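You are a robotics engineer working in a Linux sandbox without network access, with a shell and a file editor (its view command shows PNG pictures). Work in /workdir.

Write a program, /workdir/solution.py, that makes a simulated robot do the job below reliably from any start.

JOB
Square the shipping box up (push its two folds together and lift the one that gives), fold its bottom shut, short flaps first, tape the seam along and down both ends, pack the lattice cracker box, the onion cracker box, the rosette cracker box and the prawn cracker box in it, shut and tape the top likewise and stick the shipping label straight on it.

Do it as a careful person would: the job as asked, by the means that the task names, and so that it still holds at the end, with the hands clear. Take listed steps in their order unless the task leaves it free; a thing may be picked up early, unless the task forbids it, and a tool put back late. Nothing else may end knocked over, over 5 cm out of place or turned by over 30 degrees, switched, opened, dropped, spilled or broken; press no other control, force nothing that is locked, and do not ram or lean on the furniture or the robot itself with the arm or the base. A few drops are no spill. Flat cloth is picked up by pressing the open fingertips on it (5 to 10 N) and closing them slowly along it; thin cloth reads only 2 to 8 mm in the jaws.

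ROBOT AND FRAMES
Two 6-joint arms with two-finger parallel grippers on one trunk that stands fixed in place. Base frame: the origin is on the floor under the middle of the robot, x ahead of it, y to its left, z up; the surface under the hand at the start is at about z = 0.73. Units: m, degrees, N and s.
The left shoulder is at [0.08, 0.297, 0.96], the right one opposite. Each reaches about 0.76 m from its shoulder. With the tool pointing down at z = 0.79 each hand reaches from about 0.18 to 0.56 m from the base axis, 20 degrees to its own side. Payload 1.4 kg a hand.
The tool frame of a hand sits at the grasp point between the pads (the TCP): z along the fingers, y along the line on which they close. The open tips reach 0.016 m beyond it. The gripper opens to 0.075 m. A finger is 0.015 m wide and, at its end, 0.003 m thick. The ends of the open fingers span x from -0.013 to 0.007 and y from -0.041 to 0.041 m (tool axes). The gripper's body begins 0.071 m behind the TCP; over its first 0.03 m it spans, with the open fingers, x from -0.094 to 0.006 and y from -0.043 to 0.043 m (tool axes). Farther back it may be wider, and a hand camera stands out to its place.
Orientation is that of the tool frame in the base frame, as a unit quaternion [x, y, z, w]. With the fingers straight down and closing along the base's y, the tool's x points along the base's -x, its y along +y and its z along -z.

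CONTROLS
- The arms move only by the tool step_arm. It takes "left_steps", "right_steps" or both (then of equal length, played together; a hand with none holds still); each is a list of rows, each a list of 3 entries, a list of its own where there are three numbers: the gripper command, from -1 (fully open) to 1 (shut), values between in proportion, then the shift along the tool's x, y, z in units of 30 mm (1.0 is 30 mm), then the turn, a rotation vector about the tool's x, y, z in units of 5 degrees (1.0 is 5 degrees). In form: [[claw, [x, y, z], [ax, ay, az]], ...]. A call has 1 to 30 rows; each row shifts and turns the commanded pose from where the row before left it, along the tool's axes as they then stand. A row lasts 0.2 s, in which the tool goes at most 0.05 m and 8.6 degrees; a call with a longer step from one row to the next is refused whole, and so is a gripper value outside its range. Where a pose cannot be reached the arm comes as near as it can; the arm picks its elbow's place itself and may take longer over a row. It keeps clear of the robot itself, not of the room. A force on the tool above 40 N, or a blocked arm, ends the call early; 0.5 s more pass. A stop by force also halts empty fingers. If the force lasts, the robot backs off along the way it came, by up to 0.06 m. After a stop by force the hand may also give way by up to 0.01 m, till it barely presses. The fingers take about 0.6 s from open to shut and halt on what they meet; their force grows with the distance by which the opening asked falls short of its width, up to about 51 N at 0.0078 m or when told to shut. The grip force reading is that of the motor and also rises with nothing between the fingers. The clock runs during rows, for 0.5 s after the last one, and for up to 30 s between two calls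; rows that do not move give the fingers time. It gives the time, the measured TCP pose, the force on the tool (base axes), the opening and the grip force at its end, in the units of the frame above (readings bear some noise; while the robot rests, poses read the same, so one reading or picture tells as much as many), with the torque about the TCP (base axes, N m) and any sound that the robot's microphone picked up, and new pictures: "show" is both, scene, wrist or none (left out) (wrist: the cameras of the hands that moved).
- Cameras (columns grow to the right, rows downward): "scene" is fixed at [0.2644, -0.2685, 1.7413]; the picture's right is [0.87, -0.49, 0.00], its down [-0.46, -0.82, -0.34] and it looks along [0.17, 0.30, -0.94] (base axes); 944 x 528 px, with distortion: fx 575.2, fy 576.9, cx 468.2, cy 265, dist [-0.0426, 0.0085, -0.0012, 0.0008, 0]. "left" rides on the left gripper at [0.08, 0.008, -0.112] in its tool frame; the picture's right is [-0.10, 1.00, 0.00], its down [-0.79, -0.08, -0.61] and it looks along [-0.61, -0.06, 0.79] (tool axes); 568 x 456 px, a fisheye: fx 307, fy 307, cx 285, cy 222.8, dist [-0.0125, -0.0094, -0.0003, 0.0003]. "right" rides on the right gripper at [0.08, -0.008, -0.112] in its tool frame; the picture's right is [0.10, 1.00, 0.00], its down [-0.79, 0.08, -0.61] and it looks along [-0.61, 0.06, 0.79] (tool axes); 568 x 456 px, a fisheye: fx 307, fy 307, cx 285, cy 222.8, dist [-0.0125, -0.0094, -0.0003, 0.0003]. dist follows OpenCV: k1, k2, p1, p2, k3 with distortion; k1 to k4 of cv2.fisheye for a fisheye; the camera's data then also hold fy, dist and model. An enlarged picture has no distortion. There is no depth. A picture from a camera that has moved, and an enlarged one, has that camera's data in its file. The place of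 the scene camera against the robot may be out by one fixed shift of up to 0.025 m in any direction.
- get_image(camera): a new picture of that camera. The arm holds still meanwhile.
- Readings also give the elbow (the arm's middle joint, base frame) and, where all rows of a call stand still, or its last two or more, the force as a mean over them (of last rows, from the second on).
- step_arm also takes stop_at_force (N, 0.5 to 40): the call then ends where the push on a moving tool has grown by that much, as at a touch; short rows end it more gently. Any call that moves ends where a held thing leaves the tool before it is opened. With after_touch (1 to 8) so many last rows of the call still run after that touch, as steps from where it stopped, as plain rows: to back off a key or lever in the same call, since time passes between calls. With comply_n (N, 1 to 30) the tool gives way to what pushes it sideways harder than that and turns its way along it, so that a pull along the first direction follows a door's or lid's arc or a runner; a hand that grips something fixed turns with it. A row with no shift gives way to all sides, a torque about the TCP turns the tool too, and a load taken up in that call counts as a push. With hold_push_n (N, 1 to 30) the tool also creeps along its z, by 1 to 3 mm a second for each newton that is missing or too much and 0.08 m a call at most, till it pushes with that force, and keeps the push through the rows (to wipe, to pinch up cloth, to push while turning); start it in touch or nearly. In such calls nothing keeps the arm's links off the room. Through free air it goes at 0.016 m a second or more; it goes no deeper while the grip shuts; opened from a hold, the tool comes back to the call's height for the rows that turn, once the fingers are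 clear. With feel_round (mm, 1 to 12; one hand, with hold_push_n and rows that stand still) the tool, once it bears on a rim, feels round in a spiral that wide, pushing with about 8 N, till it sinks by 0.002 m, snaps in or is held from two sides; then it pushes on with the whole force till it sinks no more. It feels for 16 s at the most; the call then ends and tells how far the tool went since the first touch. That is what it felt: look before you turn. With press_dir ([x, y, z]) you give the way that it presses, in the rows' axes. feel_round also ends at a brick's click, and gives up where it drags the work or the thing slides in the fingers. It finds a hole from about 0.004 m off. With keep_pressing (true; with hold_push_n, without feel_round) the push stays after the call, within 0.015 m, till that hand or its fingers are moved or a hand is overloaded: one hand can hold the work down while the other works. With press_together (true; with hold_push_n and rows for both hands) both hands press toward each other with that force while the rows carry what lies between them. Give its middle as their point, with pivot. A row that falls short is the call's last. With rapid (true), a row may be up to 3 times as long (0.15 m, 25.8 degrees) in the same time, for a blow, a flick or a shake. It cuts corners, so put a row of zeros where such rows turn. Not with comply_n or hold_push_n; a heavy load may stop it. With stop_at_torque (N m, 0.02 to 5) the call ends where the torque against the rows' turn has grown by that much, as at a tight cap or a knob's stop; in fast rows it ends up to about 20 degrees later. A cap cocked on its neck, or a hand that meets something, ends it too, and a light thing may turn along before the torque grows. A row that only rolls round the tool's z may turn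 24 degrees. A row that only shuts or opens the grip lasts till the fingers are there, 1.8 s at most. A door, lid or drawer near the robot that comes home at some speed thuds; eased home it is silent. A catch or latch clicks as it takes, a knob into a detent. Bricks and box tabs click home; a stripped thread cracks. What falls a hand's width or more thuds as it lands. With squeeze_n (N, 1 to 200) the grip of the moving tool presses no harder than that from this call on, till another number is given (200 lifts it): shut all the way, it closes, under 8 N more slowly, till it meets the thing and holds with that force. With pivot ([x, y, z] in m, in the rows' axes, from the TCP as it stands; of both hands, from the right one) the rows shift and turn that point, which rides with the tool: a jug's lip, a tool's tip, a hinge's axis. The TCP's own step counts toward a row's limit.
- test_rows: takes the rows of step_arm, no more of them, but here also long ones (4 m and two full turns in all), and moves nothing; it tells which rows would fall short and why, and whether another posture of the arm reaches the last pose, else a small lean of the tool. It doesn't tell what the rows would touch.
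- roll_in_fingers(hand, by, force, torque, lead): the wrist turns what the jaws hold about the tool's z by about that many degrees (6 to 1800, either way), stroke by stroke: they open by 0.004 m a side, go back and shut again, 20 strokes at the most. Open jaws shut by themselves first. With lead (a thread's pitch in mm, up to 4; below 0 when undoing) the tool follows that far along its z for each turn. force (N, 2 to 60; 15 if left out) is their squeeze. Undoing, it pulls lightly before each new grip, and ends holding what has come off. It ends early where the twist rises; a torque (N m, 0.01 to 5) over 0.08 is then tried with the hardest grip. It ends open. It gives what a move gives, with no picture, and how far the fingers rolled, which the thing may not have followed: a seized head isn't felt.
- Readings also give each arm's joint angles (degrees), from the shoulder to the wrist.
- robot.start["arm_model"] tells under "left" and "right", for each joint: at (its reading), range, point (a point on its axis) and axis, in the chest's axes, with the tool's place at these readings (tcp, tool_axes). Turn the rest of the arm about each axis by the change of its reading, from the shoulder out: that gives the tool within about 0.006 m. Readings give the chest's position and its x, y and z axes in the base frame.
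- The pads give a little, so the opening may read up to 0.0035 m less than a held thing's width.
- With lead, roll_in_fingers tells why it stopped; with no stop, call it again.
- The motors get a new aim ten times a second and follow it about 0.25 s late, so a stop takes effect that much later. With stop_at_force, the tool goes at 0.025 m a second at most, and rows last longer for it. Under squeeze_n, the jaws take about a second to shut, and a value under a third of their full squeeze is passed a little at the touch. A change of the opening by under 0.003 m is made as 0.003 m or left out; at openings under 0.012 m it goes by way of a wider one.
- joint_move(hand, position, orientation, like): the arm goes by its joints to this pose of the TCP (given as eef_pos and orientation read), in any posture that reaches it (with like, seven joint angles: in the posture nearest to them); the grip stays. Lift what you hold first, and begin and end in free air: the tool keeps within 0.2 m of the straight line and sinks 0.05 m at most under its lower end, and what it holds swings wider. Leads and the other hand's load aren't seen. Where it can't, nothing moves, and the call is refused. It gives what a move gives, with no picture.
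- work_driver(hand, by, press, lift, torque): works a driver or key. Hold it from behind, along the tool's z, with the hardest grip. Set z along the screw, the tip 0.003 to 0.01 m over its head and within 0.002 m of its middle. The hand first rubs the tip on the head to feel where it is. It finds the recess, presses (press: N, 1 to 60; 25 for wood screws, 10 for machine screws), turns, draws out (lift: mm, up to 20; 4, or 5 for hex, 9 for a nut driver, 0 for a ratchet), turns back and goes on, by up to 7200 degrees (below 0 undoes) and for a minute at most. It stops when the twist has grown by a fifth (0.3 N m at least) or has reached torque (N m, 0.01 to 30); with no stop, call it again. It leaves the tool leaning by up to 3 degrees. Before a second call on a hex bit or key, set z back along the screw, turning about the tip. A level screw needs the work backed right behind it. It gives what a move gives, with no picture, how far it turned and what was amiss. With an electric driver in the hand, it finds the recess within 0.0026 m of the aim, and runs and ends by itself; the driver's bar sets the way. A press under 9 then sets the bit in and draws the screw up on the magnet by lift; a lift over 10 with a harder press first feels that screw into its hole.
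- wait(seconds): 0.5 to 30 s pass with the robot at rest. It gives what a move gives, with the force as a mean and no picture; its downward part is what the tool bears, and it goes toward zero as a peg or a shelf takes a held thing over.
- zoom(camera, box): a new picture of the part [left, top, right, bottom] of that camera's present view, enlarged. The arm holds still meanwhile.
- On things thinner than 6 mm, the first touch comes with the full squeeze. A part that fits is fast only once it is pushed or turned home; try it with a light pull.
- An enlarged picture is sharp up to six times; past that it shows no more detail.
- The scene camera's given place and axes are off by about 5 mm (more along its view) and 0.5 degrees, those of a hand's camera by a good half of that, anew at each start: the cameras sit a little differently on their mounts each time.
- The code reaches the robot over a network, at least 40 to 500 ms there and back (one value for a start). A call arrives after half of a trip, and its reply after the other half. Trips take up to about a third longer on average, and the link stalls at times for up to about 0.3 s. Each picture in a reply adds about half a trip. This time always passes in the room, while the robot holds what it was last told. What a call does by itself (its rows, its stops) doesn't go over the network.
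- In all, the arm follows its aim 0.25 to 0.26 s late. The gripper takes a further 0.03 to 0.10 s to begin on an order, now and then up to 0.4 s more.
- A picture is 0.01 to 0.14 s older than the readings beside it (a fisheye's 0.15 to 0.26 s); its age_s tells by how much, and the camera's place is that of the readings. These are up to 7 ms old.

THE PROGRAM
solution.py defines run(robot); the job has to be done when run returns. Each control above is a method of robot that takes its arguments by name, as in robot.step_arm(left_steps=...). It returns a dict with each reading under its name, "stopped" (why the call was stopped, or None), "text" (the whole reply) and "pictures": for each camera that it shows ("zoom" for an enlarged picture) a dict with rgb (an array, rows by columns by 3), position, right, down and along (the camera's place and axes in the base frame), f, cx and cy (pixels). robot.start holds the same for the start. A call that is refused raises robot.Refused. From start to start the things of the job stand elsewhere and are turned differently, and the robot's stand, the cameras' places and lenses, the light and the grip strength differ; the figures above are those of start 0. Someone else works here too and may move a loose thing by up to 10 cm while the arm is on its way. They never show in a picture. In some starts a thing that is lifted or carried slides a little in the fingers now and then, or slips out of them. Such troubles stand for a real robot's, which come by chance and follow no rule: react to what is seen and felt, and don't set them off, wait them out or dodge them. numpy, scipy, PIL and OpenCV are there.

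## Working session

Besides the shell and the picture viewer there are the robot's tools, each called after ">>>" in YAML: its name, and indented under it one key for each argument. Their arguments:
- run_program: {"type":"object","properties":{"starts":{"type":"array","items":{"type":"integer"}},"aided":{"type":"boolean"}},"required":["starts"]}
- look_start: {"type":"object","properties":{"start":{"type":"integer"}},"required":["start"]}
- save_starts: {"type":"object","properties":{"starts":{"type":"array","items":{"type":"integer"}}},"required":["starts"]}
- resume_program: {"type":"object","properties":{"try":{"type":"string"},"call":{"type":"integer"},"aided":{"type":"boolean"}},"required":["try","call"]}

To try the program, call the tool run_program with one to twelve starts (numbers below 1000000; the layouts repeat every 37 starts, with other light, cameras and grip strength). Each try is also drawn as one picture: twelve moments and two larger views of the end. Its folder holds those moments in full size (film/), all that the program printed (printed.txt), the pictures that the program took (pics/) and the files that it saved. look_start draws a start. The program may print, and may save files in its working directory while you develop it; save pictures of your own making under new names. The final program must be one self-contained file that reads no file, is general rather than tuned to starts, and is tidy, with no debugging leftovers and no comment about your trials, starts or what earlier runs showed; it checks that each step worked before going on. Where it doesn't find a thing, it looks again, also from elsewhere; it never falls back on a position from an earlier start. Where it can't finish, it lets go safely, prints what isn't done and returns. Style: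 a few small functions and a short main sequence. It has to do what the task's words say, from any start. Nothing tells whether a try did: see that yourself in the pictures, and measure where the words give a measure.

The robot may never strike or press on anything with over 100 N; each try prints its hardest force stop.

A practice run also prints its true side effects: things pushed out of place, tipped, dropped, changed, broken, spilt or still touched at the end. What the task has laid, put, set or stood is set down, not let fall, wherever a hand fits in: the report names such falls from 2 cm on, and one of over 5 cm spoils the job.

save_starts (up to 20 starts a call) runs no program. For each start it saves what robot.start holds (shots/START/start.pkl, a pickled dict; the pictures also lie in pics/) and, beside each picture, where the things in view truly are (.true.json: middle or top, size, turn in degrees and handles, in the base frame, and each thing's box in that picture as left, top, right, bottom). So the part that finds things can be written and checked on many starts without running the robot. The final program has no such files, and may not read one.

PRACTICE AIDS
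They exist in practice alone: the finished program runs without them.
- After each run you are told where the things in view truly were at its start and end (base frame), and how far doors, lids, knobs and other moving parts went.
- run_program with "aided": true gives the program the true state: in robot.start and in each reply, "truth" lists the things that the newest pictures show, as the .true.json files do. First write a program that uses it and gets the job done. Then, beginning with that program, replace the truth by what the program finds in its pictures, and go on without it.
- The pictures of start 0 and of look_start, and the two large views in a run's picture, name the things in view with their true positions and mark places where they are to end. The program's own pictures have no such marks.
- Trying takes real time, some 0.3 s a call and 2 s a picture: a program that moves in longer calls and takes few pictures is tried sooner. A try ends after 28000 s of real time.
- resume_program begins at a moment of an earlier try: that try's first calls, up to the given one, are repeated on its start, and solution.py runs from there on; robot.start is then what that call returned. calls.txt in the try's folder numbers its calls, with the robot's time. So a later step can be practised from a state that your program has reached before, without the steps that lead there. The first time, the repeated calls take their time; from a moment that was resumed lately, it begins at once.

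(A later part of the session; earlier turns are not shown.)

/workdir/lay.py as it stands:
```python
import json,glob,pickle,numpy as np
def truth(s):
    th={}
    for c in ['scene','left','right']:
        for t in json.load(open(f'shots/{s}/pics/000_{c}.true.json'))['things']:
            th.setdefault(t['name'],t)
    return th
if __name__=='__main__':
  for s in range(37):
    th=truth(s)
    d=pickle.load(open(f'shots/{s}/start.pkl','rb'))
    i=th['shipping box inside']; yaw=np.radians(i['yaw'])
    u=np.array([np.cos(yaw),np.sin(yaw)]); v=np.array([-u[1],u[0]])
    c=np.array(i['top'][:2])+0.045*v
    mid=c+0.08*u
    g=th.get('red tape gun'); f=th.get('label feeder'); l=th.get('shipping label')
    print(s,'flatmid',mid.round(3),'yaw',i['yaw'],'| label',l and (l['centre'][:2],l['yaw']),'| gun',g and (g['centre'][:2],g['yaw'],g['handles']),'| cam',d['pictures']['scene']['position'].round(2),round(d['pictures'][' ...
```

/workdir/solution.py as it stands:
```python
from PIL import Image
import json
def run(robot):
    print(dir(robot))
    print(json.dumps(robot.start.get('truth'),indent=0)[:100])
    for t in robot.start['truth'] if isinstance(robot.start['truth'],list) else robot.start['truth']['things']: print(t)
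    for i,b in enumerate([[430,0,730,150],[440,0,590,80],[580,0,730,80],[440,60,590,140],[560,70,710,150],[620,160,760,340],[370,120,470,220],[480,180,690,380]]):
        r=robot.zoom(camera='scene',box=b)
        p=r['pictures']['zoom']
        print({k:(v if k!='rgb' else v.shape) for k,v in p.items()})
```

View /workdir/pics/m2.png

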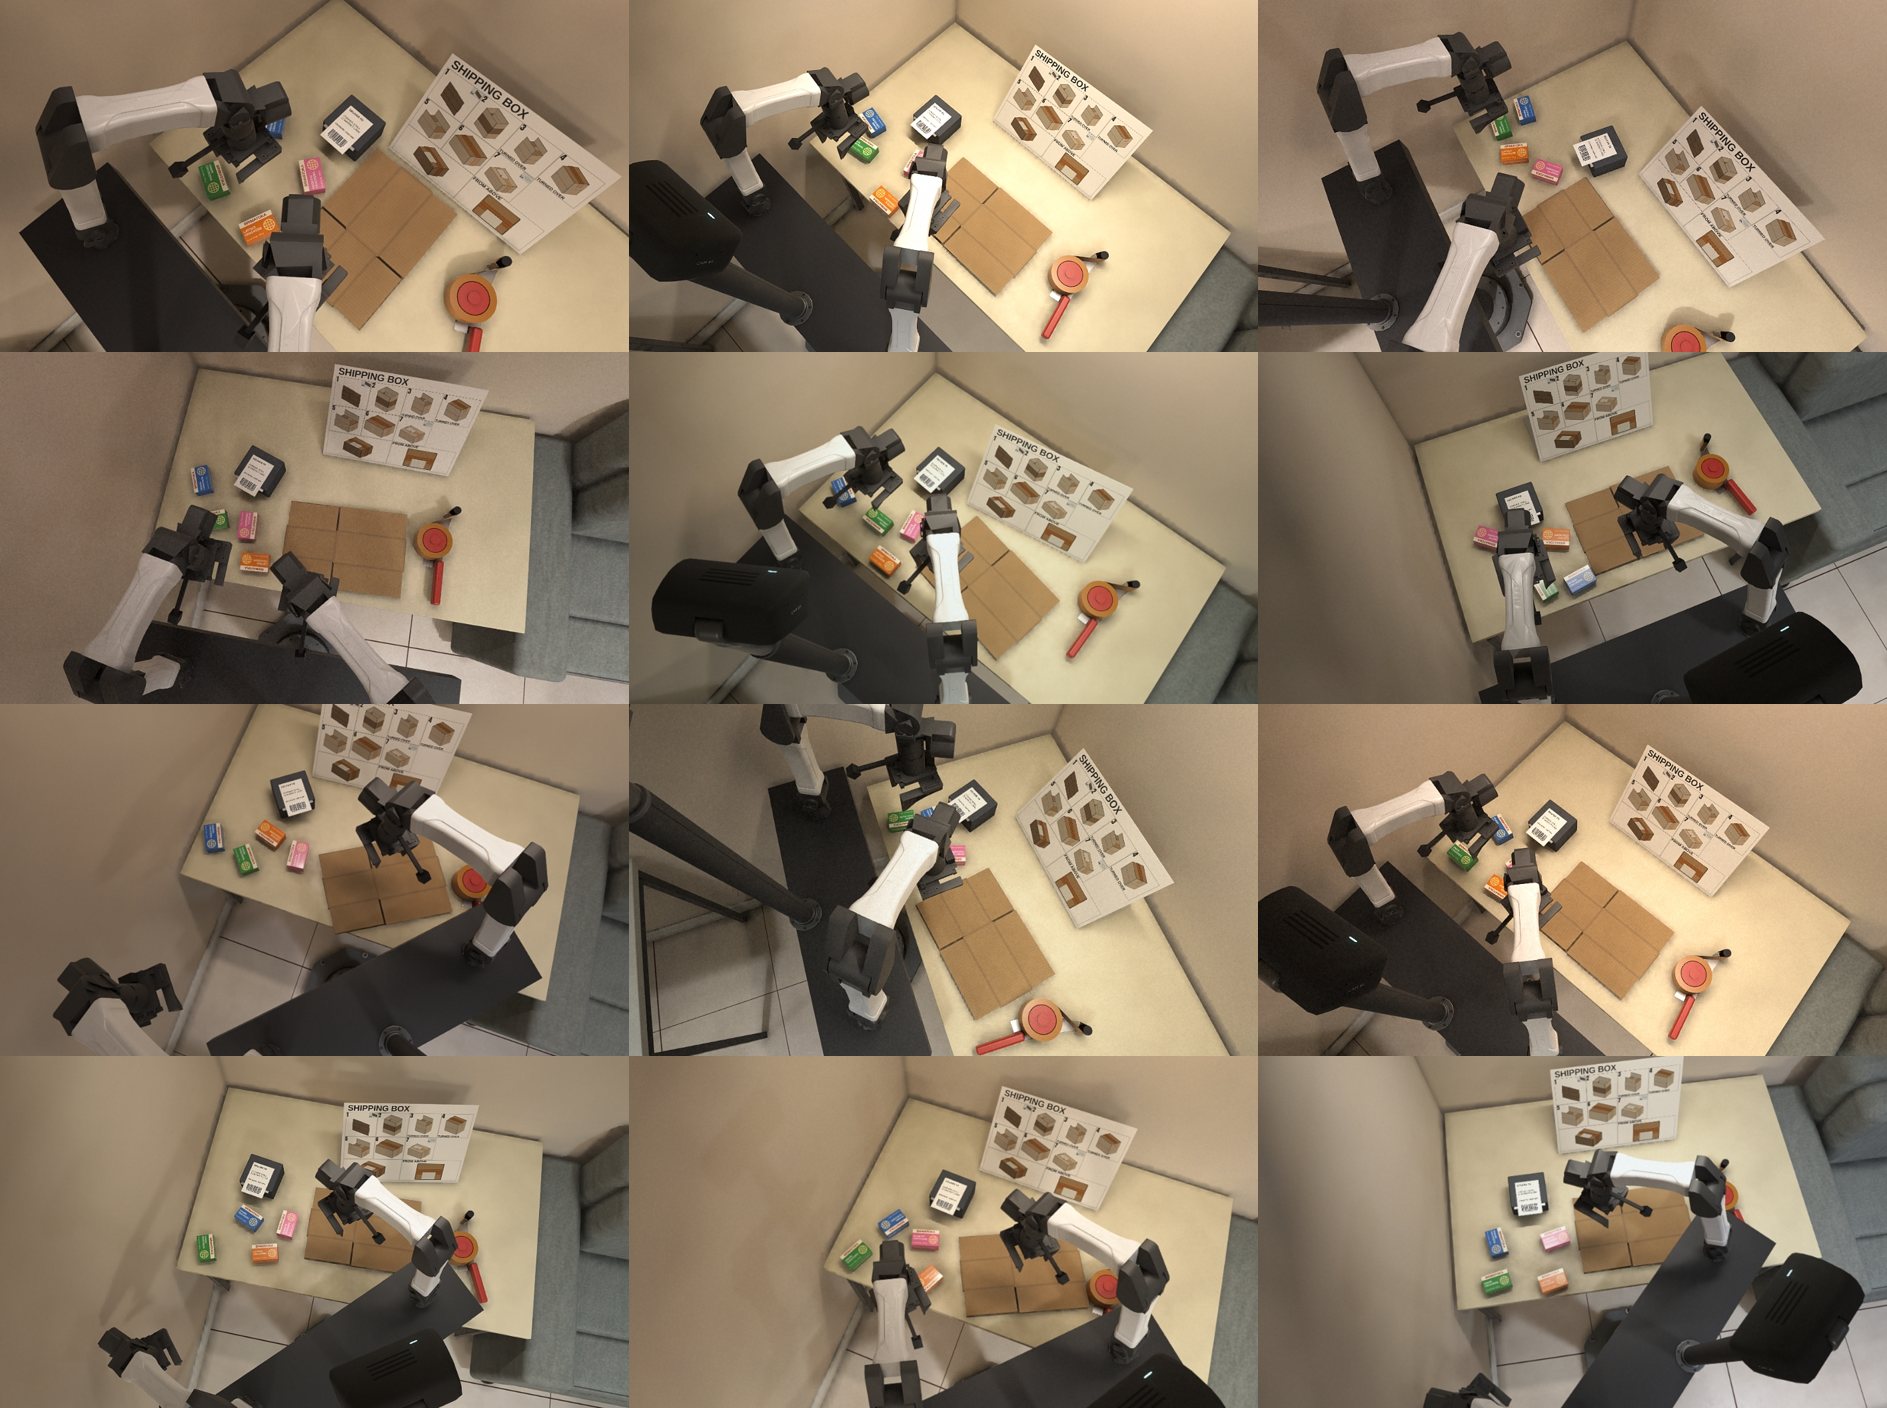

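View /workdir/pics/m3.png

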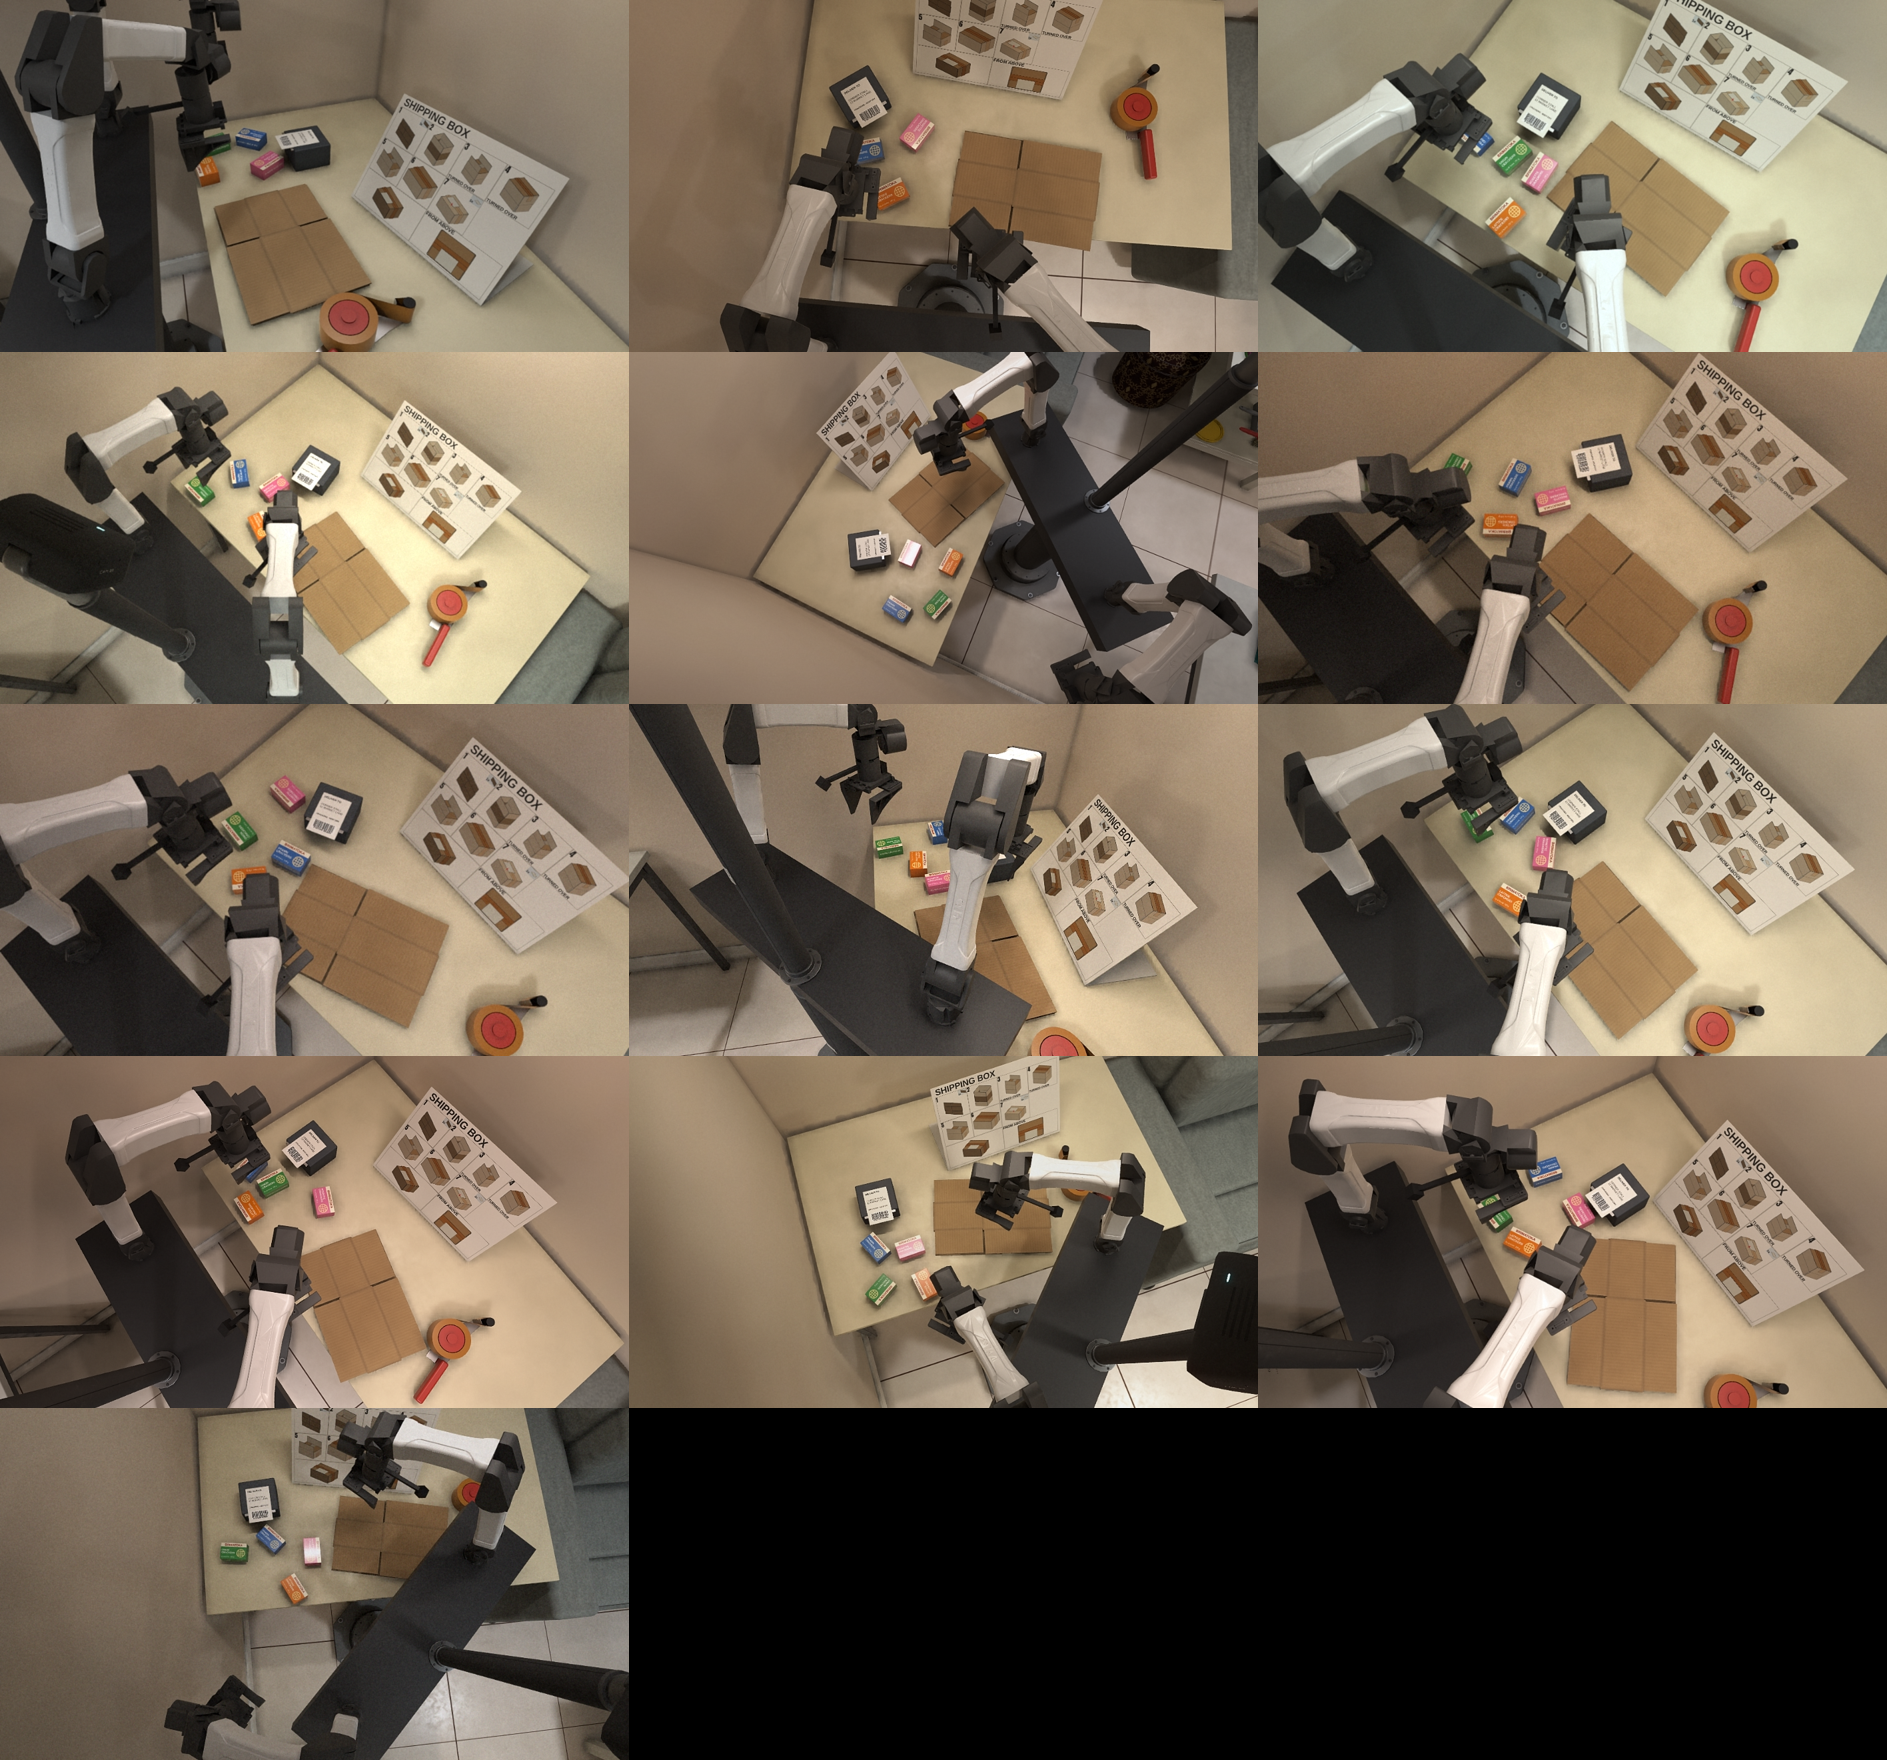

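```bash
cd /workdir; mkdir -p dev; cat > dev/cam.py <<'EOF'
import numpy as np, cv2
from scipy.spatial.transform import Rotation as Rot
def camR(p): 
    R=np.array([p['right'],p['down'],p['along']],float).T
    u,_,v=np.linalg.svd(R); return u@v
def project(p,P,R=None,t=None):
    R=camR(p) if R is None else R; t=np.array(p['position']) if t is None else t
    q=(np.atleast_2d(P)-t)@R
    f=p['f']; fy=p.get('fy',f); m=p.get('model')
    if m=='fisheye':
        r=np.hypot(q[:,0],q[:,1])+1e-12; th=np.arctan2(r,q[:,2]); k=p['dist']
        d=th*(1+k[0]*th**2+k[1]*th**4+k[2]*th**6+k[3]*th**8)
        x,y=q[:,0]/r*d,q[:,1]/r*d
    else:
        x,y=q[:,0]/q[:,2],q[:,1]/q[:,2]
        if m=='radial':
            k1,k2,p1,p2,k3=p['dist']; r2=x*x+y*y; s=1+k1*r2+k2*r2**2+k3*r2**3
            x,y=x*s+2*p1*x*y+p2*(r2+2*x*x), y*s+p1*(r2+2*y*y)+2*p2*x*y
    return np.c_[p['cx']+f*x,p['cy']+fy*y]
def corners(t):
    s=np.array(t['size'])/2; R=Rot.from_euler('z',t['yaw'],degrees=True).as_matrix()
    return np.array([[a,b,c] for a in(-1,1) for b in(-1,1) for c in(-1,1)])*s@R.T+t['centre']
EOF
cat > dev/calchk.py <<'EOF'
import sys; sys.path.insert(0,'dev')
from cam import *
import json,pickle
from scipy.optimize import least_squares
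for cam in ['left','right','scene']:
  for s in range(0,37,3):
    d=pickle.load(open(f'shots/{s}/start.pkl','rb')); p=d['pictures'][cam]
    H,W=p['rgb'].shape[:2]
    th=[t for t in json.load(open(f'shots/{s}/pics/000_{cam}.true.json'))['things'] if 'box' in t and ('cracker' in t['name'] or 'feeder' in t['name'])]
    R0=camR(p)
    def res(x):
        R=Rot.from_rotvec(x[:3]).as_matrix()@R0; o=[]
        for t in th:
            uv=project(p,corners(t),R,p['position']+x[3:])
            o+=list(np.r_[uv.min(0),uv.max(0)]-t['box'])
        return np.r_[o,x[3:]/0.01]
    if len(th)<3: continue
    r=least_squares(res,np.zeros(6),loss='cauchy')
    print(cam,s,len(th),'raw',np.median(np.abs(res(np.zeros(6)))).round(1),'fit',np.median(np.abs(r.fun)).round(2),np.degrees(r.x[:3]).round(1),(r.x[3:]*1000).round(0))
EOF
python3 dev/calchk.py
```

```text
left 0 5 raw 1.6 fit 1.18 [-0.3 -2.   0.4] [-10.  -1.  -4.]
left 3 5 raw 2.8 fit 0.72 [-1.1 -1.3  1.7] [-2. -0. -4.]
left 6 5 raw 8.1 fit 0.58 [1.6 1.9 1.4] [ 6. -4. -2.]
left 9 4 raw 5.5 fit 0.35 [ 0.4  2.5 -0.3] [ 2.  2. 14.]
left 12 5 raw 4.4 fit 0.83 [ 3.1 -1.2 -2.2] [-2. -4. -8.]
left 15 5 raw 9.0 fit 0.4 [ 2.5 -0.1  1.1] [-7. -5. -7.]
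left 21 3 raw 3.3 fit 0.78 [ 1.8 -3.6 -2.8] [-5. -2.  1.]
left 24 4 raw 3.8 fit 0.41 [ 0.6 -1.6 -4.4] [ -6.   5. -13.]
left 27 5 raw 5.2 fit 0.34 [-1.3 -0.7 -1.8] [-2. -2.  0.]
left 30 5 raw 5.8 fit 0.26 [ 1.3 -0.2 -4.7] [-0.  5.  7.]
left 33 5 raw 6.6 fit 0.52 [-1.3 -2.8 -0.6] [-6.  1. -5.]
left 36 3 raw 8.5 fit 0.23 [-4.7  2.7  3.8] [ 4. -9. -2.]
right 0 5 raw 8.2 fit 0.7 [ 2.8 -0.2 -1.1] [-4.  4. -4.]
right 3 5 raw 12.1 fit 1.37 [-3.8 -0.8 -0.4] [-0. -0.  1.]
right 6 5 raw 4.0 fit 0.82 [ 1.3  0.6 -0.5] [ 1. -1.  3.]
right 12 5 raw 6.2 fit 0.87 [ 0.6 -1.2  2.8] [ -2.  -0. -11.]
right 15 5 raw 8.2 fit 0.55 [ 1.9 -1.6 -2.1] [-4.  7.  1.]
right 18 4 raw 4.6 fit 0.5 [-1.9 -0.  -1.5] [ 2. 13.  5.]
right 21 4 raw 4.9 fit 0.45 [ 0.1  1.2 -2.1] [6. 1. 9.]
right 24 4 raw 10.4 fit 0.55 [ 5. -5. -2.] [ -6.  10. -46.]
right 27 5 raw 6.5 fit 0.61 [0.4 0.6 2. ] [ 2. -3. -2.]
right 30 3 raw 7.0 fit 0.44 [-1.  -0.1 -2.8] [1. 9. 1.]
right 33 5 raw 12.8 fit 0.51 [-2.   1.3 -1.4] [10.  3. -2.]
right 36 4 raw 2.3 fit 0.43 [-0.3  2.2  1.9] [12. -4. -3.]
scene 0 4 raw 3.8 fit 0.37 [-1.1 -0.   0.4] [-1. -5. 10.]
scene 3 5 raw 5.0 fit 0.51 [-0.4 -0.3 -0.3] [ 0. -2.  2.]
scene 6 5 raw 4.1 fit 0.38 [ 0.2  0.1 -0.5] [24.  0. -3.]
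scene 9 4 raw 0.7 fit 0.24 [ 0.3  0.4 -0. ] [-0.  0.  1.]
scene 12 5 raw 6.7 fit 0.69 [ 0.8 -0.6 -0.4] [-1.  7. -8.]
scene 15 5 raw 4.2 fit 0.47 [-0.7  0.4 -0.1] [-2. -1. 21.]
scene 18 4 raw 3.6 fit 0.19 [-0.7  0.8 -0.8] [ 1. -0. -3.]
scene 21 4 raw 3.0 fit 0.21 [ 0.7 -0.1  0.1] [ 0. -0.  2.]
scene 24 4 raw 1.3 fit 0.31 [-0.2  0.1  0.1] [-3.  2.  2.]
scene 27 5 raw 4.3 fit 0.25 [-0.7 -0.1  0.2] [-2. -0.  3.]
scene 30 5 raw 2.4 fit 0.44 [0.7 1.  0.3] [-2.  5. -2.]
scene 33 5 raw 4.2 fit 0.34 [-0.7  0.7  0.3] [-4. -2.  9.]
scene 36 4 raw 7.2 fit 0.32 [-0.3 -1.   0.3] [ 3.  2. -5.]
```

```bash
cd /workdir
cat > dev/lib0.py <<'EOF'
import numpy as np, cv2, json, pickle
from scipy.spatial.transform import Rotation as Rot
from PIL import Image
np.set_printoptions(precision=4,suppress=True,linewidth=200)
def unit(v):
    v=np.asarray(v,float); return v/np.linalg.norm(v)
def rot(axis,deg): return Rot.from_rotvec(unit(axis)*np.radians(deg)).as_matrix()
def pose(p,R):
    T=np.eye(4); T[:3,:3]=R; T[:3,3]=p; return T
def frame(z,x):
    z=unit(z); y=unit(np.cross(z,x)); return np.array([np.cross(y,z),y,z]).T
def down(yaw=0,pitch=0):
    return rot([0,0,1],yaw)@rot([0,1,0],-pitch)@np.diag([-1.,1,-1])
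def lerp(A,B,s):
    w=Rot.from_matrix(A[:3,:3].T@B[:3,:3]).as_rotvec()
    return pose(A[:3,3]*(1-s)+B[:3,3]*s,A[:3,:3]@Rot.from_rotvec(w*s).as_matrix())
def gap(A,B):
    return np.linalg.norm(A[:3,3]-B[:3,3]),np.degrees(Rot.from_matrix(A[:3,:3].T@B[:3,:3]).magnitude())
def measured(r,h): return pose(r[h+'_eef_pos'],Rot.from_quat(r[h+'_orientation']).as_matrix())
def tr(r,name):
    for t in r.get('truth',[]):
        if t['name']==name: return t
class Bot:
    def __init__(s,robot):
        s.robot=robot; s.r=robot.start
        s.cmd={h:measured(s.r,h) for h in('left','right')}
        s.grip={h:(-1. if s.r[h+'_grip_width']>0.07 else 1.) for h in('left','right')}
    def T(s,h): return measured(s.r,h)
    def go(s,left=None,right=None,v=0.03,w=6.,gl=None,gr=None,hold=0,**kw):
        paths={h:([p] if isinstance(p,np.ndarray) else list(p)) for h,p in(('left',left),('right',right)) if p is not None}
        for h,g in(('left',gl),('right',gr)):
            if g is not None:
                s.grip[h]=g
                if h not in paths: paths[h]=[s.cmd[h]]*max([1]+[len(p) for p in paths.values()])
        n=len(next(iter(paths.values()))); seq={h:[s.cmd[h]] for h in paths}
        for i in range(n):
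            m=1
            for h in paths:
                d,a=gap(seq[h][-1],paths[h][i]); m=max(m,int(np.ceil(d/v-1e-6)),int(np.ceil(a/w-1e-6)))
            for h in paths:
                A=seq[h][-1]; seq[h]+=[lerp(A,paths[h][i],(k+1)/m) for k in range(m)]
        for h in paths: seq[h]+=[seq[h][-1]]*hold
        N=len(seq[h])-1
        for a in range(0,N,30):
            b=min(N,a+30); args={}
            for h in paths:
                rows=[]
                for k in range(a,b):
                    D=np.linalg.inv(seq[h][k])@seq[h][k+1]
                    rows.append([float(s.grip[h]),(D[:3,3]/0.03).tolist(),(np.degrees(Rot.from_matrix(D[:3,:3]).as_rotvec())/5).tolist()])
                args[h+'_steps']=rows
            k2=dict(kw)
            if b<N: k2.pop('show',None)
            s.r=s.robot.step_arm(**args,**k2)
            for h in paths: s.cmd[h]=seq[h][b]
            if s.r['stopped']:
                print('STOPPED',s.r['stopped'])
                for h in paths: s.cmd[h]=s.T(h)
                break
        return s.r
    def rep(s,tag=''):
        o=f'{tag} t={s.r["time"]}'
        for h in('left','right'):
            T=s.T(h); e=(T[:3,3]-s.cmd[h][:3,3])*1000; a=np.degrees(Rot.from_matrix(T[:3,:3]@s.cmd[h][:3,:3].T).as_rotvec())
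            o+=f'\n   {h[0]} p={T[:3,3].round(3)} e={e.round(1)} a={a.round(1)} F={s.r[h+"_contact_force"]} w={s.r[h+"_grip_width"]} q={np.round(s.r[h+"_joint angles"]).astype(int)[[0,1,3,4,5,6]]}'
        print(o)
EOF
cat > dev/mk.sh <<'EOF'
#!/bin/bash
# usage: mk.sh lib exp
cd /workdir; cat "$@" > solution.py; python3 -c "import ast;ast.parse(open('solution.py').read())"
EOF
chmod +x dev/mk.sh
cat > dev/e1.py <<'EOF'
def run(robot):
    b=Bot(robot); b.rep('start')
    for i in range(3):
        b.go(right=b.cmd['right']); b.rep('zero')
    print(b.r['text'])
    b.go(right=pose([0.35,-0.35,0.92],down(0))); b.rep('a')
    b.go(right=b.cmd['right'],hold=3); b.rep('a')
    b.go(right=pose([0.5,-0.3,0.85],down(0))); b.rep('b')
    b.go(right=b.cmd['right'],hold=3); b.rep('b')
    b.go(right=pose([0.35,-0.35,0.92],down(0))); b.rep('a')
    b.go(right=b.cmd['right'],hold=3); b.rep('a')
    # look at the gun
    b.go(right=pose([0.50,-0.50,0.88],down(-20,-10)),show='both'); b.rep('g')
    print(tr(b.r,'red tape gun'))
    print(robot.test_rows(right_steps=[[-1,[-10,0,0],[0,0,0]]])['text'])
    # hands look at each other
    b.go(right=pose([0.4,-0.1,0.9],down(0)),left=pose([0.4,0.14,0.92],down(-70,50)),show='both'); b.rep('h')
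    b.go(right=pose([0.4,-0.1,0.9],down(90)),show='both'); b.rep('h')
    robot.get_image(camera='left')
    b.go(gr=1,show='both'); b.rep('h')
    robot.get_image(camera='left')
    print(b.r['text'])
EOF
dev/mk.sh dev/lib0.py dev/e1.py
```

```text
(no output)
```

>>> run_program:
  starts: [0]
  aided: true

```text
start 0: the program ran to its end; ended at 26 s after 16 calls; force stops 0; side effects: none; picture: runs/004_start0/film.png
truly, at the start (base frame, m): shipping box middle [0.4, -0.038, 0.732], turned -90.0 degrees; lattice cracker box middle [0.329, 0.128, 0.749], turned 60.0 degrees; shipping box inside top [0.355, -0.038, 0.813], turned -90.0 degrees; onion cracker box middle [0.285, 0.36, 0.749], turned -170.0 degrees; rosette cracker box middle [0.394, 0.35, 0.749], turned -1.0 degrees; prawn cracker box middle [0.42, 0.261, 0.749], turned 22.0 degrees; shipping label middle [0.525, 0.212, 0.805], turned -90.0 degrees; shipping box left bottom flap middle [0.313, -0.008, 0.738], turned to 0.0 degrees (shut 90.0, open 0.0); shipping box front bottom flap middle [0.309, -0.038, 0.732], turned to 0.0 degrees (shut 90.0, open 0.0); shipping box left wall middle [0.4, -0.008, 0.738], turned to 2.0 degrees (shut 90.0, open 0.0); shipping box back bottom flap middle [0.309, -0.198, 0.741], turned to 0.0 degrees (shut 90.0, open 0.0); shipping box left top flap middle [0.487, -0.008, 0.738], turned to 0.0 degrees (shut 90.0, open 0.0); shipping box back wall middle [0.4, -0.198, 0.741], turned to 178.0 degrees (shut 90.0, open 0.0); shipping box front top flap middle [0.491, -0.038, 0.732], turned to 0.0 degrees (shut 90.0, open 0.0); shipping box back top flap middle [0.491, -0.198, 0.741], turned to 0.0 degrees (shut 90.0, open 0.0); label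 feeder middle [0.551, 0.212, 0.767], turned -90.0 degrees
truly, at the end (base frame, m): shipping box middle [0.4, -0.038, 0.732], turned -90.0 degrees; lattice cracker box middle [0.329, 0.128, 0.749], turned 60.0 degrees; shipping box inside top [0.355, -0.038, 0.813], turned -90.0 degrees; onion cracker box middle [0.285, 0.36, 0.749], turned -170.0 degrees; rosette cracker box middle [0.394, 0.35, 0.749], turned -1.0 degrees; prawn cracker box middle [0.42, 0.261, 0.749], turned 22.0 degrees; shipping label middle [0.525, 0.212, 0.805], turned -90.0 degrees; shipping box front bottom flap middle [0.309, -0.038, 0.732], turned to 0.0 degrees (shut 90.0, open 0.0); shipping box left bottom flap middle [0.313, -0.008, 0.738], turned to 0.0 degrees (shut 90.0, open 0.0); shipping box left wall middle [0.4, -0.008, 0.738], turned to 2.0 degrees (shut 90.0, open 0.0); shipping box back bottom flap middle [0.309, -0.198, 0.741], turned to 0.0 degrees (shut 90.0, open 0.0); shipping box back wall middle [0.4, -0.198, 0.741], turned to 178.0 degrees (shut 90.0, open 0.0); label feeder middle [0.551, 0.212, 0.767], turned -90.0 degrees; shipping box left top flap middle [0.487, -0.008, 0.738], turned to 0.0 degrees (shut 90.0, open 0.0); shipping box front top flap middle [0.491, -0.038, 0.732], turned to 0.0 degrees (shut 90.0, open 0.0); shipping box back top flap middle [0.491, -0.198, 0.741], turned to 0.0 degrees (shut 90.0, open 0.0)
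truly, parts that move: shipping box left bottom flap turns from 90 (shut) to 0 (open) degrees: 0 at the start, 0 to 0 on the way, 0 at the end; shipping box front bottom flap turns from 90 (shut) to 0 (open) degrees: 0 at the start, 0 to 0 on the way, 0 at the end; shipping box left wall turns from 90 (shut) to 0 (open) degrees: 2 at the start, 2 to 2 on the way, 2 at the end; shipping box back bottom flap turns from 90 (shut) to 0 (open) degrees: 0 at the start, 0 to 0 on the way, 0 at the end; shipping box left top flap turns from 90 (shut) to 0 (open) degrees: 0 at the start, 0 to 0 on the way, 0 at the end; shipping box back wall turns from 90 (shut) to 0 (open) degrees: 178 at the start, 178 to 178 on the way, 178 at the end; shipping box front top flap turns from 90 (shut) to 0 (open) degrees: 0 at the start, 0 to 0 on the way, 0 at the end; shipping box back top flap turns from 90 (shut) to 0 (open) degrees: 0 at the start, 0 to 0 on the way, 0 at the end
] w=0.075 q=[ -8  17 100  64  90  -8]
a t=13.9
   l p=[0.306 0.251 1.027] e=[ 0.1  0.1 -0.1] a=[0. 0. 0.] F=[0.5, -0.3, -0.3] w=0.075 q=[10  6 88 86 90 10]
   r p=[ 0.354 -0.35   0.918] e=[ 3.6 -0.3 -2.1] a=[-0.3  0.  -0.2] F=[2.4, -0.7, 0.8] w=0.075 q=[ -8  16 100  64  90  -8]
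g t=15.9
   l p=[0.306 0.251 1.027] e=[ 0.1  0.1 -0.1] a=[0. 0. 0.] F=[0.7, -0.1, 0.6] w=0.075 q=[10  6 88 86 90 10]
   r p=[ 0.454 -0.452  0.896] e=[-45.5  48.5  16.3] a=[-1.  -4.   6.5] F=[-4.9, 1.1, -1.1] w=0.075 q=[-20  56  42  88  90  -7]
{'name': 'red tape gun', 'centre': [0.419, -0.434, 0.759], 'size': [0.307, 0.125, 0.058], 'yaw': 10.0, 'tilt': 0, 'foot_top_z': [0.73, 0.788], 'handles': [[0.33, -0.467, 0.759]]}
right hand would fall short: row 1 (row 1: joint 4 at its end (1 is at the shoulder); short by 0.298 m and 0.0 degrees; no clear posture reaches the last pose from here)
h t=20.1
   l p=[0.402 0.139 0.925] e=[ 1.5 -1.   5.4] a=[ 0.2 -0.5  0.4] F=[2.1, -0.7, 1.0] w=0.075 q=[ 13   4 122  20  50 -45]
   r p=[ 0.307 -0.068  0.901] e=[-92.6  32.3   1.2] a=[-0.3 -3.1  6.4] F=[-1.3, -1.6, -0.3] w=0.075 q=[40 22 95 60 92 34]
h t=24.0
   l p=[0.401 0.139 0.925] e=[ 1.2 -0.6  4.7] a=[ 0.2 -0.6  0.4] F=[-0.1, -1.4, 1.0] w=0.075 q=[ 13   4 122  20  50 -45]
   r p=[ 0.31  -0.068  0.898] e=[-89.7  31.9  -1.8] a=[-1.1 -2.8  5.4] F=[2.1, 2.7, 0.4] w=0.075 q=[ 50  23  96  60  93 -46]
h t=25.8
   l p=[0.401 0.14  0.924] e=[ 1.1 -0.5  4.5] a=[ 0.2 -0.5  0.4] F=[-0.8, -0.1, 0.6] w=0.075 q=[ 13   4 122  20  50 -45]
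   r p=[ 0.31  -0.068  0.898] e=[-90.1  32.   -1.8] a=[-1.1 -2.8  5.8] F=[0.2, 1.3, -0.1] w=0.0 q=[ 50  22  96  60  93 -46]
time: 25.8
left_eef_pos: [0.4011, 0.1395, 0.9245]
left_orientation: [0.519, 0.743, -0.238, 0.349]
left_contact_force: [-0.8, -0.1, 0.6]
left_mean force: [-0.06, 0.01, 0.36]
left_ft_torque: [0.02, 0.01, 0.0]
left_grip_width: 0.075
left_finger_force: 0.1
left_joint angles: [12.6, 4.1, 0.0, 122.1, 20.5, 50.3, -44.9]
left_elbow: [0.098, 0.2912, 1.2229]
right_eef_pos: [0.3099, -0.068, 0.8982]
right_orientation: [0.742, -0.67, 0.024, -0.01]
right_contact_force: [0.2, 1.3, -0.1]
right_mean force: [0.92, 0.74, -0.03]
right_ft_torque: [-0.02, -0.01, -0.01]
right_grip_width: 0.0
right_finger_force: 33.8
right_joint angles: [49.6, 22.5, 0.0, 96.5, 59.9, 92.8, -46.3]
right_elbow: [0.139, -0.2079, 1.204]
right joints allow a turn about the tool's z of: [170.0, -70.0]
chest position: [0.0001, 0.0002, 0.96]
chest axes: [[1.0, 0.0, 0.0], [0.0, 1.0, 0.0], [0.0, 0.0, 1.0]]
```

```bash
cd /workdir; d=$(ls -d runs/* | tail -1); echo $d; cat $d/printed.txt; ls $d/pics
```

```text
runs/004_start0
start t=0.0
   l p=[0.306 0.25  1.027] e=[0. 0. 0.] a=[0. 0. 0.] F=[-0.3, -0.4, 0.1] w=0.075 q=[10  6 88 86 90 10]
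   r p=[ 0.271 -0.017  0.946] e=[0. 0. 0.] a=[0. 0. 0.] F=[-0.6, -0.4, -0.1] w=0.075 q=[48 24 83 73 90 48]
zero t=0.8
   l p=[0.306 0.251 1.027] e=[0.2 0.1 0. ] a=[0. 0. 0.] F=[0.1, 0.3, 0.4] w=0.075 q=[10  6 88 86 90 10]
   r p=[ 0.271 -0.017  0.946] e=[ 0.1 -0.1  0. ] a=[0. 0. 0.] F=[-0.2, -0.6, -0.1] w=0.075 q=[48 24 83 73 90 48]
zero t=1.7
   l p=[0.306 0.251 1.027] e=[0.2 0.1 0. ] a=[0. 0. 0.] F=[0.5, -0.1, -0.4] w=0.075 q=[10  6 88 86 90 10]
   r p=[ 0.271 -0.017  0.946] e=[ 0.1 -0.1  0. ] a=[0. 0. 0.] F=[-0.6, -1.4, 0.0] w=0.075 q=[48 24 83 73 90 48]
zero t=2.6
   l p=[0.306 0.251 1.027] e=[0.2 0.1 0. ] a=[0. 0. 0.] F=[-0.3, 0.5, -0.7] w=0.075 q=[10  6 88 86 90 10]
   r p=[ 0.271 -0.017  0.946] e=[ 0.1 -0.1  0. ] a=[0. 0. 0.] F=[-0.3, 0.5, -0.4] w=0.075 q=[48 24 83 73 90 48]
time: 2.6
left_eef_pos: [0.3059, 0.2506, 1.0271]
left_orientation: [0.001, 1.0, 0.003, 0.002]
left_contact_force: [-0.3, 0.5, -0.7]
left_mean force: [0.42, 0.39, -0.14]
left_ft_torque: [0.02, 0.0, -0.01]
left_grip_width: 0.075
left_finger_force: 0.0
left_joint angles: [9.9, 5.5, 0.0, 88.0, 86.4, 90.3, 9.8]
left_elbow: [0.104, 0.2918, 1.2229]
right_eef_pos: [0.2714, -0.0174, 0.9463]
right_orientation: [-0.003, 1.0, 0.003, -0.001]
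right_contact_force: [-0.3, 0.5, -0.4]
right_mean force: [0.26, -0.21, -0.08]
right_ft_torque: [0.01, -0.03, 0.01]
right_grip_width: 0.075
right_finger_force: 0.0
right_joint angles: [47.8, 24.3, 0.0, 82.7, 72.8, 89.7, 47.5]
right_elbow: [0.1461, -0.2048, 1.2009]
right joints allow a turn about the tool's z of: [70.0, -170.0]
chest position: [0.0001, 0.0002, 0.96]
chest axes: [[1.0, 0.0, 0.0], [0.0, 1.0, 0.0], [0.0, 0.0, 1.0]]
a t=5.7
   l p=[0.306 0.25  1.027] e=[0.2 0.  0. ] a=[0. 0. 0.] F=[0.1, 0.1, -0.4] w=0.075 q=[10  6 88 86 90 10]
   r p=[ 0.343 -0.35   0.922] e=[-6.9  0.2  1.9] a=[-0.5  0.3 -0.2] F=[-1.3, -0.4, -0.6] w=0.075 q=[ -8  14 102  64  90  -8]
a t=7.2
   l p=[0.306 0.251 1.027] e=[0.2 0.1 0. ] a=[0. 0. 0.] F=[-0.5, 1.1, 0.4] w=0.075 q=[10  6 88 86 90 10]
   r p=[ 0.343 -0.35   0.922] e=[-6.8 -0.2  2. ] a=[-0.5  0.3 -0.2] F=[-2.1, 0.4, 0.4] w=0.075 q=[ -9  14 102  64  90  -8]
b t=9.1
   l p=[0.306 0.251 1.027] e=[0.2 0.2 0. ] a=[-0.  -0.   0.1] F=[-0.4, 0.2, -0.4] w=0.075 q=[10  6 88 86 90 10]
   r p=[ 0.496 -0.304  0.852] e=[-4.4 -4.3  1.6] a=[-0.3 -0.2  0.1] F=[-5.2, 0.3, -0.2] w=0.075 q=[ 0 52 59 69 90  0]
b t=10.5
   l p=[0.306 0.251 1.027] e=[ 0.2  0.1 -0.1] a=[-0.  -0.   0.1] F=[0.2, -0.2, -0.4] w=0.075 q=[10  6 88 86 90 10]
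   r p=[ 0.496 -0.304  0.851] e=[-3.7 -4.3  1.4] a=[-0.3 -0.3  0.1] F=[-3.5, 0.0, -0.1] w=0.075 q=[ 0 52 58 69 90  0]
a t=12.4
   l p=[0.306 0.25  1.027] e=[ 0.1  0.  -0.1] a=[0. 0. 0.] F=[-0.3, 0.6, 0.3] w=0.075 q=[10  6 88 86 90 10]
   r p=[ 0.354 -0.35   0.918] e=[ 4.4 -0.4 -1.8] a=[-0.3 -0.1 -0.1] F=[3.0, 0.6, 0.7] w=0.075 q=[ -8  17 100  64  90  -8]
a t=13.9
   l p=[0.306 0.251 1.027] e=[ 0.1  0.1 -0.1] a=[0. 0. 0.] F=[0.5, -0.3, -0.3] w=0.075 q=[10  6 88 86 90 10]
   r p=[ 0.354 -0.35   0.918] e=[ 3.6 -0.3 -2.1] a=[-0.3  0.  -0.2] F=[2.4, -0.7, 0.8] w=0.075 q=[ -8  16 100  64  90  -8]
g t=15.9
   l p=[0.306 0.251 1.027] e=[ 0.1  0.1 -0.1] a=[0. 0. 0.] F=[0.7, -0.1, 0.6] w=0.075 q=[10  6 88 86 90 10]
   r p=[ 0.454 -0.452  0.896] e=[-45.5  48.5  16.3] a=[-1.  -4.   6.5] F=[-4.9, 1.1, -1.1] w=0.075 q=[-20  56  42  88  90  -7]
{'name': 'red tape gun', 'centre': [0.419, -0.434, 0.759], 'size': [0.307, 0.125, 0.058], 'yaw': 10.0, 'tilt': 0, 'foot_top_z': [0.73, 0.788], 'handles': [[0.33, -0.467, 0.759]]}
right hand would fall short: row 1 (row 1: joint 4 at its end (1 is at the shoulder); short by 0.298 m and 0.0 degrees; no clear posture reaches the last pose from here)
h t=20.1
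   l p=[0.402 0.139 0.925] e=[ 1.5 -1.   5.4] a=[ 0.2 -0.5  0.4] F=[2.1, -0.7, 1.0] w=0.075 q=[ 13   4 122  20  50 -45]
   r p=[ 0.307 -0.068  0.901] e=[-92.6  32.3   1.2] a=[-0.3 -3.1  6.4] F=[-1.3, -1.6, -0.3] w=0.075 q=[40 22 95 60 92 34]
h t=24.0
   l p=[0.401 0.139 0.925] e=[ 1.2 -0.6  4.7] a=[ 0.2 -0.6  0.4] F=[-0.1, -1.4, 1.0] w=0.075 q=[ 13   4 122  20  50 -45]
   r p=[ 0.31  -0.068  0.898] e=[-89.7  31.9  -1.8] a=[-1.1 -2.8  5.4] F=[2.1, 2.7, 0.4] w=0.075 q=[ 50  23  96  60  93 -46]
h t=25.8
   l p=[0.401 0.14  0.924] e=[ 1.1 -0.5  4.5] a=[ 0.2 -0.5  0.4] F=[-0.8, -0.1, 0.6] w=0.075 q=[ 13   4 122  20  50 -45]
   r p=[ 0.31  -0.068  0.898] e=[-90.1  32.   -1.8] a=[-1.1 -2.8  5.8] F=[0.2, 1.3, -0.1] w=0.0 q=[ 50  22  96  60  93 -46]
time: 25.8
left_eef_pos: [0.4011, 0.1395, 0.9245]
left_orientation: [0.519, 0.743, -0.238, 0.349]
left_contact_force: [-0.8, -0.1, 0.6]
left_mean force: [-0.06, 0.01, 0.36]
left_ft_torque: [0.02, 0.01, 0.0]
left_grip_width: 0.075
left_finger_force: 0.1
left_joint angles: [12.6, 4.1, 0.0, 122.1, 20.5, 50.3, -44.9]
left_elbow: [0.098, 0.2912, 1.2229]
right_eef_pos: [0.3099, -0.068, 0.8982]
right_orientation: [0.742, -0.67, 0.024, -0.01]
right_contact_force: [0.2, 1.3, -0.1]
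right_mean force: [0.92, 0.74, -0.03]
right_ft_torque: [-0.02, -0.01, -0.01]
right_grip_width: 0.0
right_finger_force: 33.8
right_joint angles: [49.6, 22.5, 0.0, 96.5, 59.9, 92.8, -46.3]
right_elbow: [0.139, -0.2079, 1.204]
right joints allow a turn about the tool's z of: [170.0, -70.0]
chest position: [0.0001, 0.0002, 0.96]
chest axes: [[1.0, 0.0, 0.0], [0.0, 1.0, 0.0], [0.0, 0.0, 1.0]]
000_left.json
000_left.png
000_right.json
000_right.png
000_scene.json
000_scene.png
012_right.json
012_right.png
012_scene.json
012_scene.png
014_left.json
014_left.png
014_right.json
014_right.png
014_scene.json
014_scene.png
015_right.json
015_right.png
015_scene.json
015_scene.png
016_left.json
016_left.png
017_right.json
017_right.png
017_scene.json
017_scene.png
018_left.json
018_left.png
```

```bash
cd /workdir; cat > dev/mont.py <<'EOF'
import sys,glob
from PIL import Image, ImageDraw
# mont.py out cols width files...
out,cols,w=sys.argv[1],int(sys.argv[2]),int(sys.argv[3]); fs=sys.argv[4:]
ims=[Image.open(f).convert('RGB') for f in fs]
ims=[m.resize((w,int(m.height*w/m.width)),Image.LANCZOS) for m in ims]
rows=[ims[i:i+cols] for i in range(0,len(ims),cols)]
H=sum(max(m.height for m in r) for r in rows)
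W=Image.new('RGB',(w*cols,H)); y=0;k=0
for r in rows:
    for i,m in enumerate(r):
        W.paste(m,(i*w,y)); ImageDraw.Draw(W).text((i*w+3,y+2),fs[k].split('/')[-1][:-4],fill=(0,255,255)); k+=1
    y+=max(m.height for m in r)
W.save(out)
EOF
d=runs/004_start0/pics; python3 dev/mont.py pics/a.png 3 568 $d/012_right.png $d/014_left.png $d/016_left.png $d/018_left.png $d/017_right.png $d/017_scene.png
```

```text
(no output)
```

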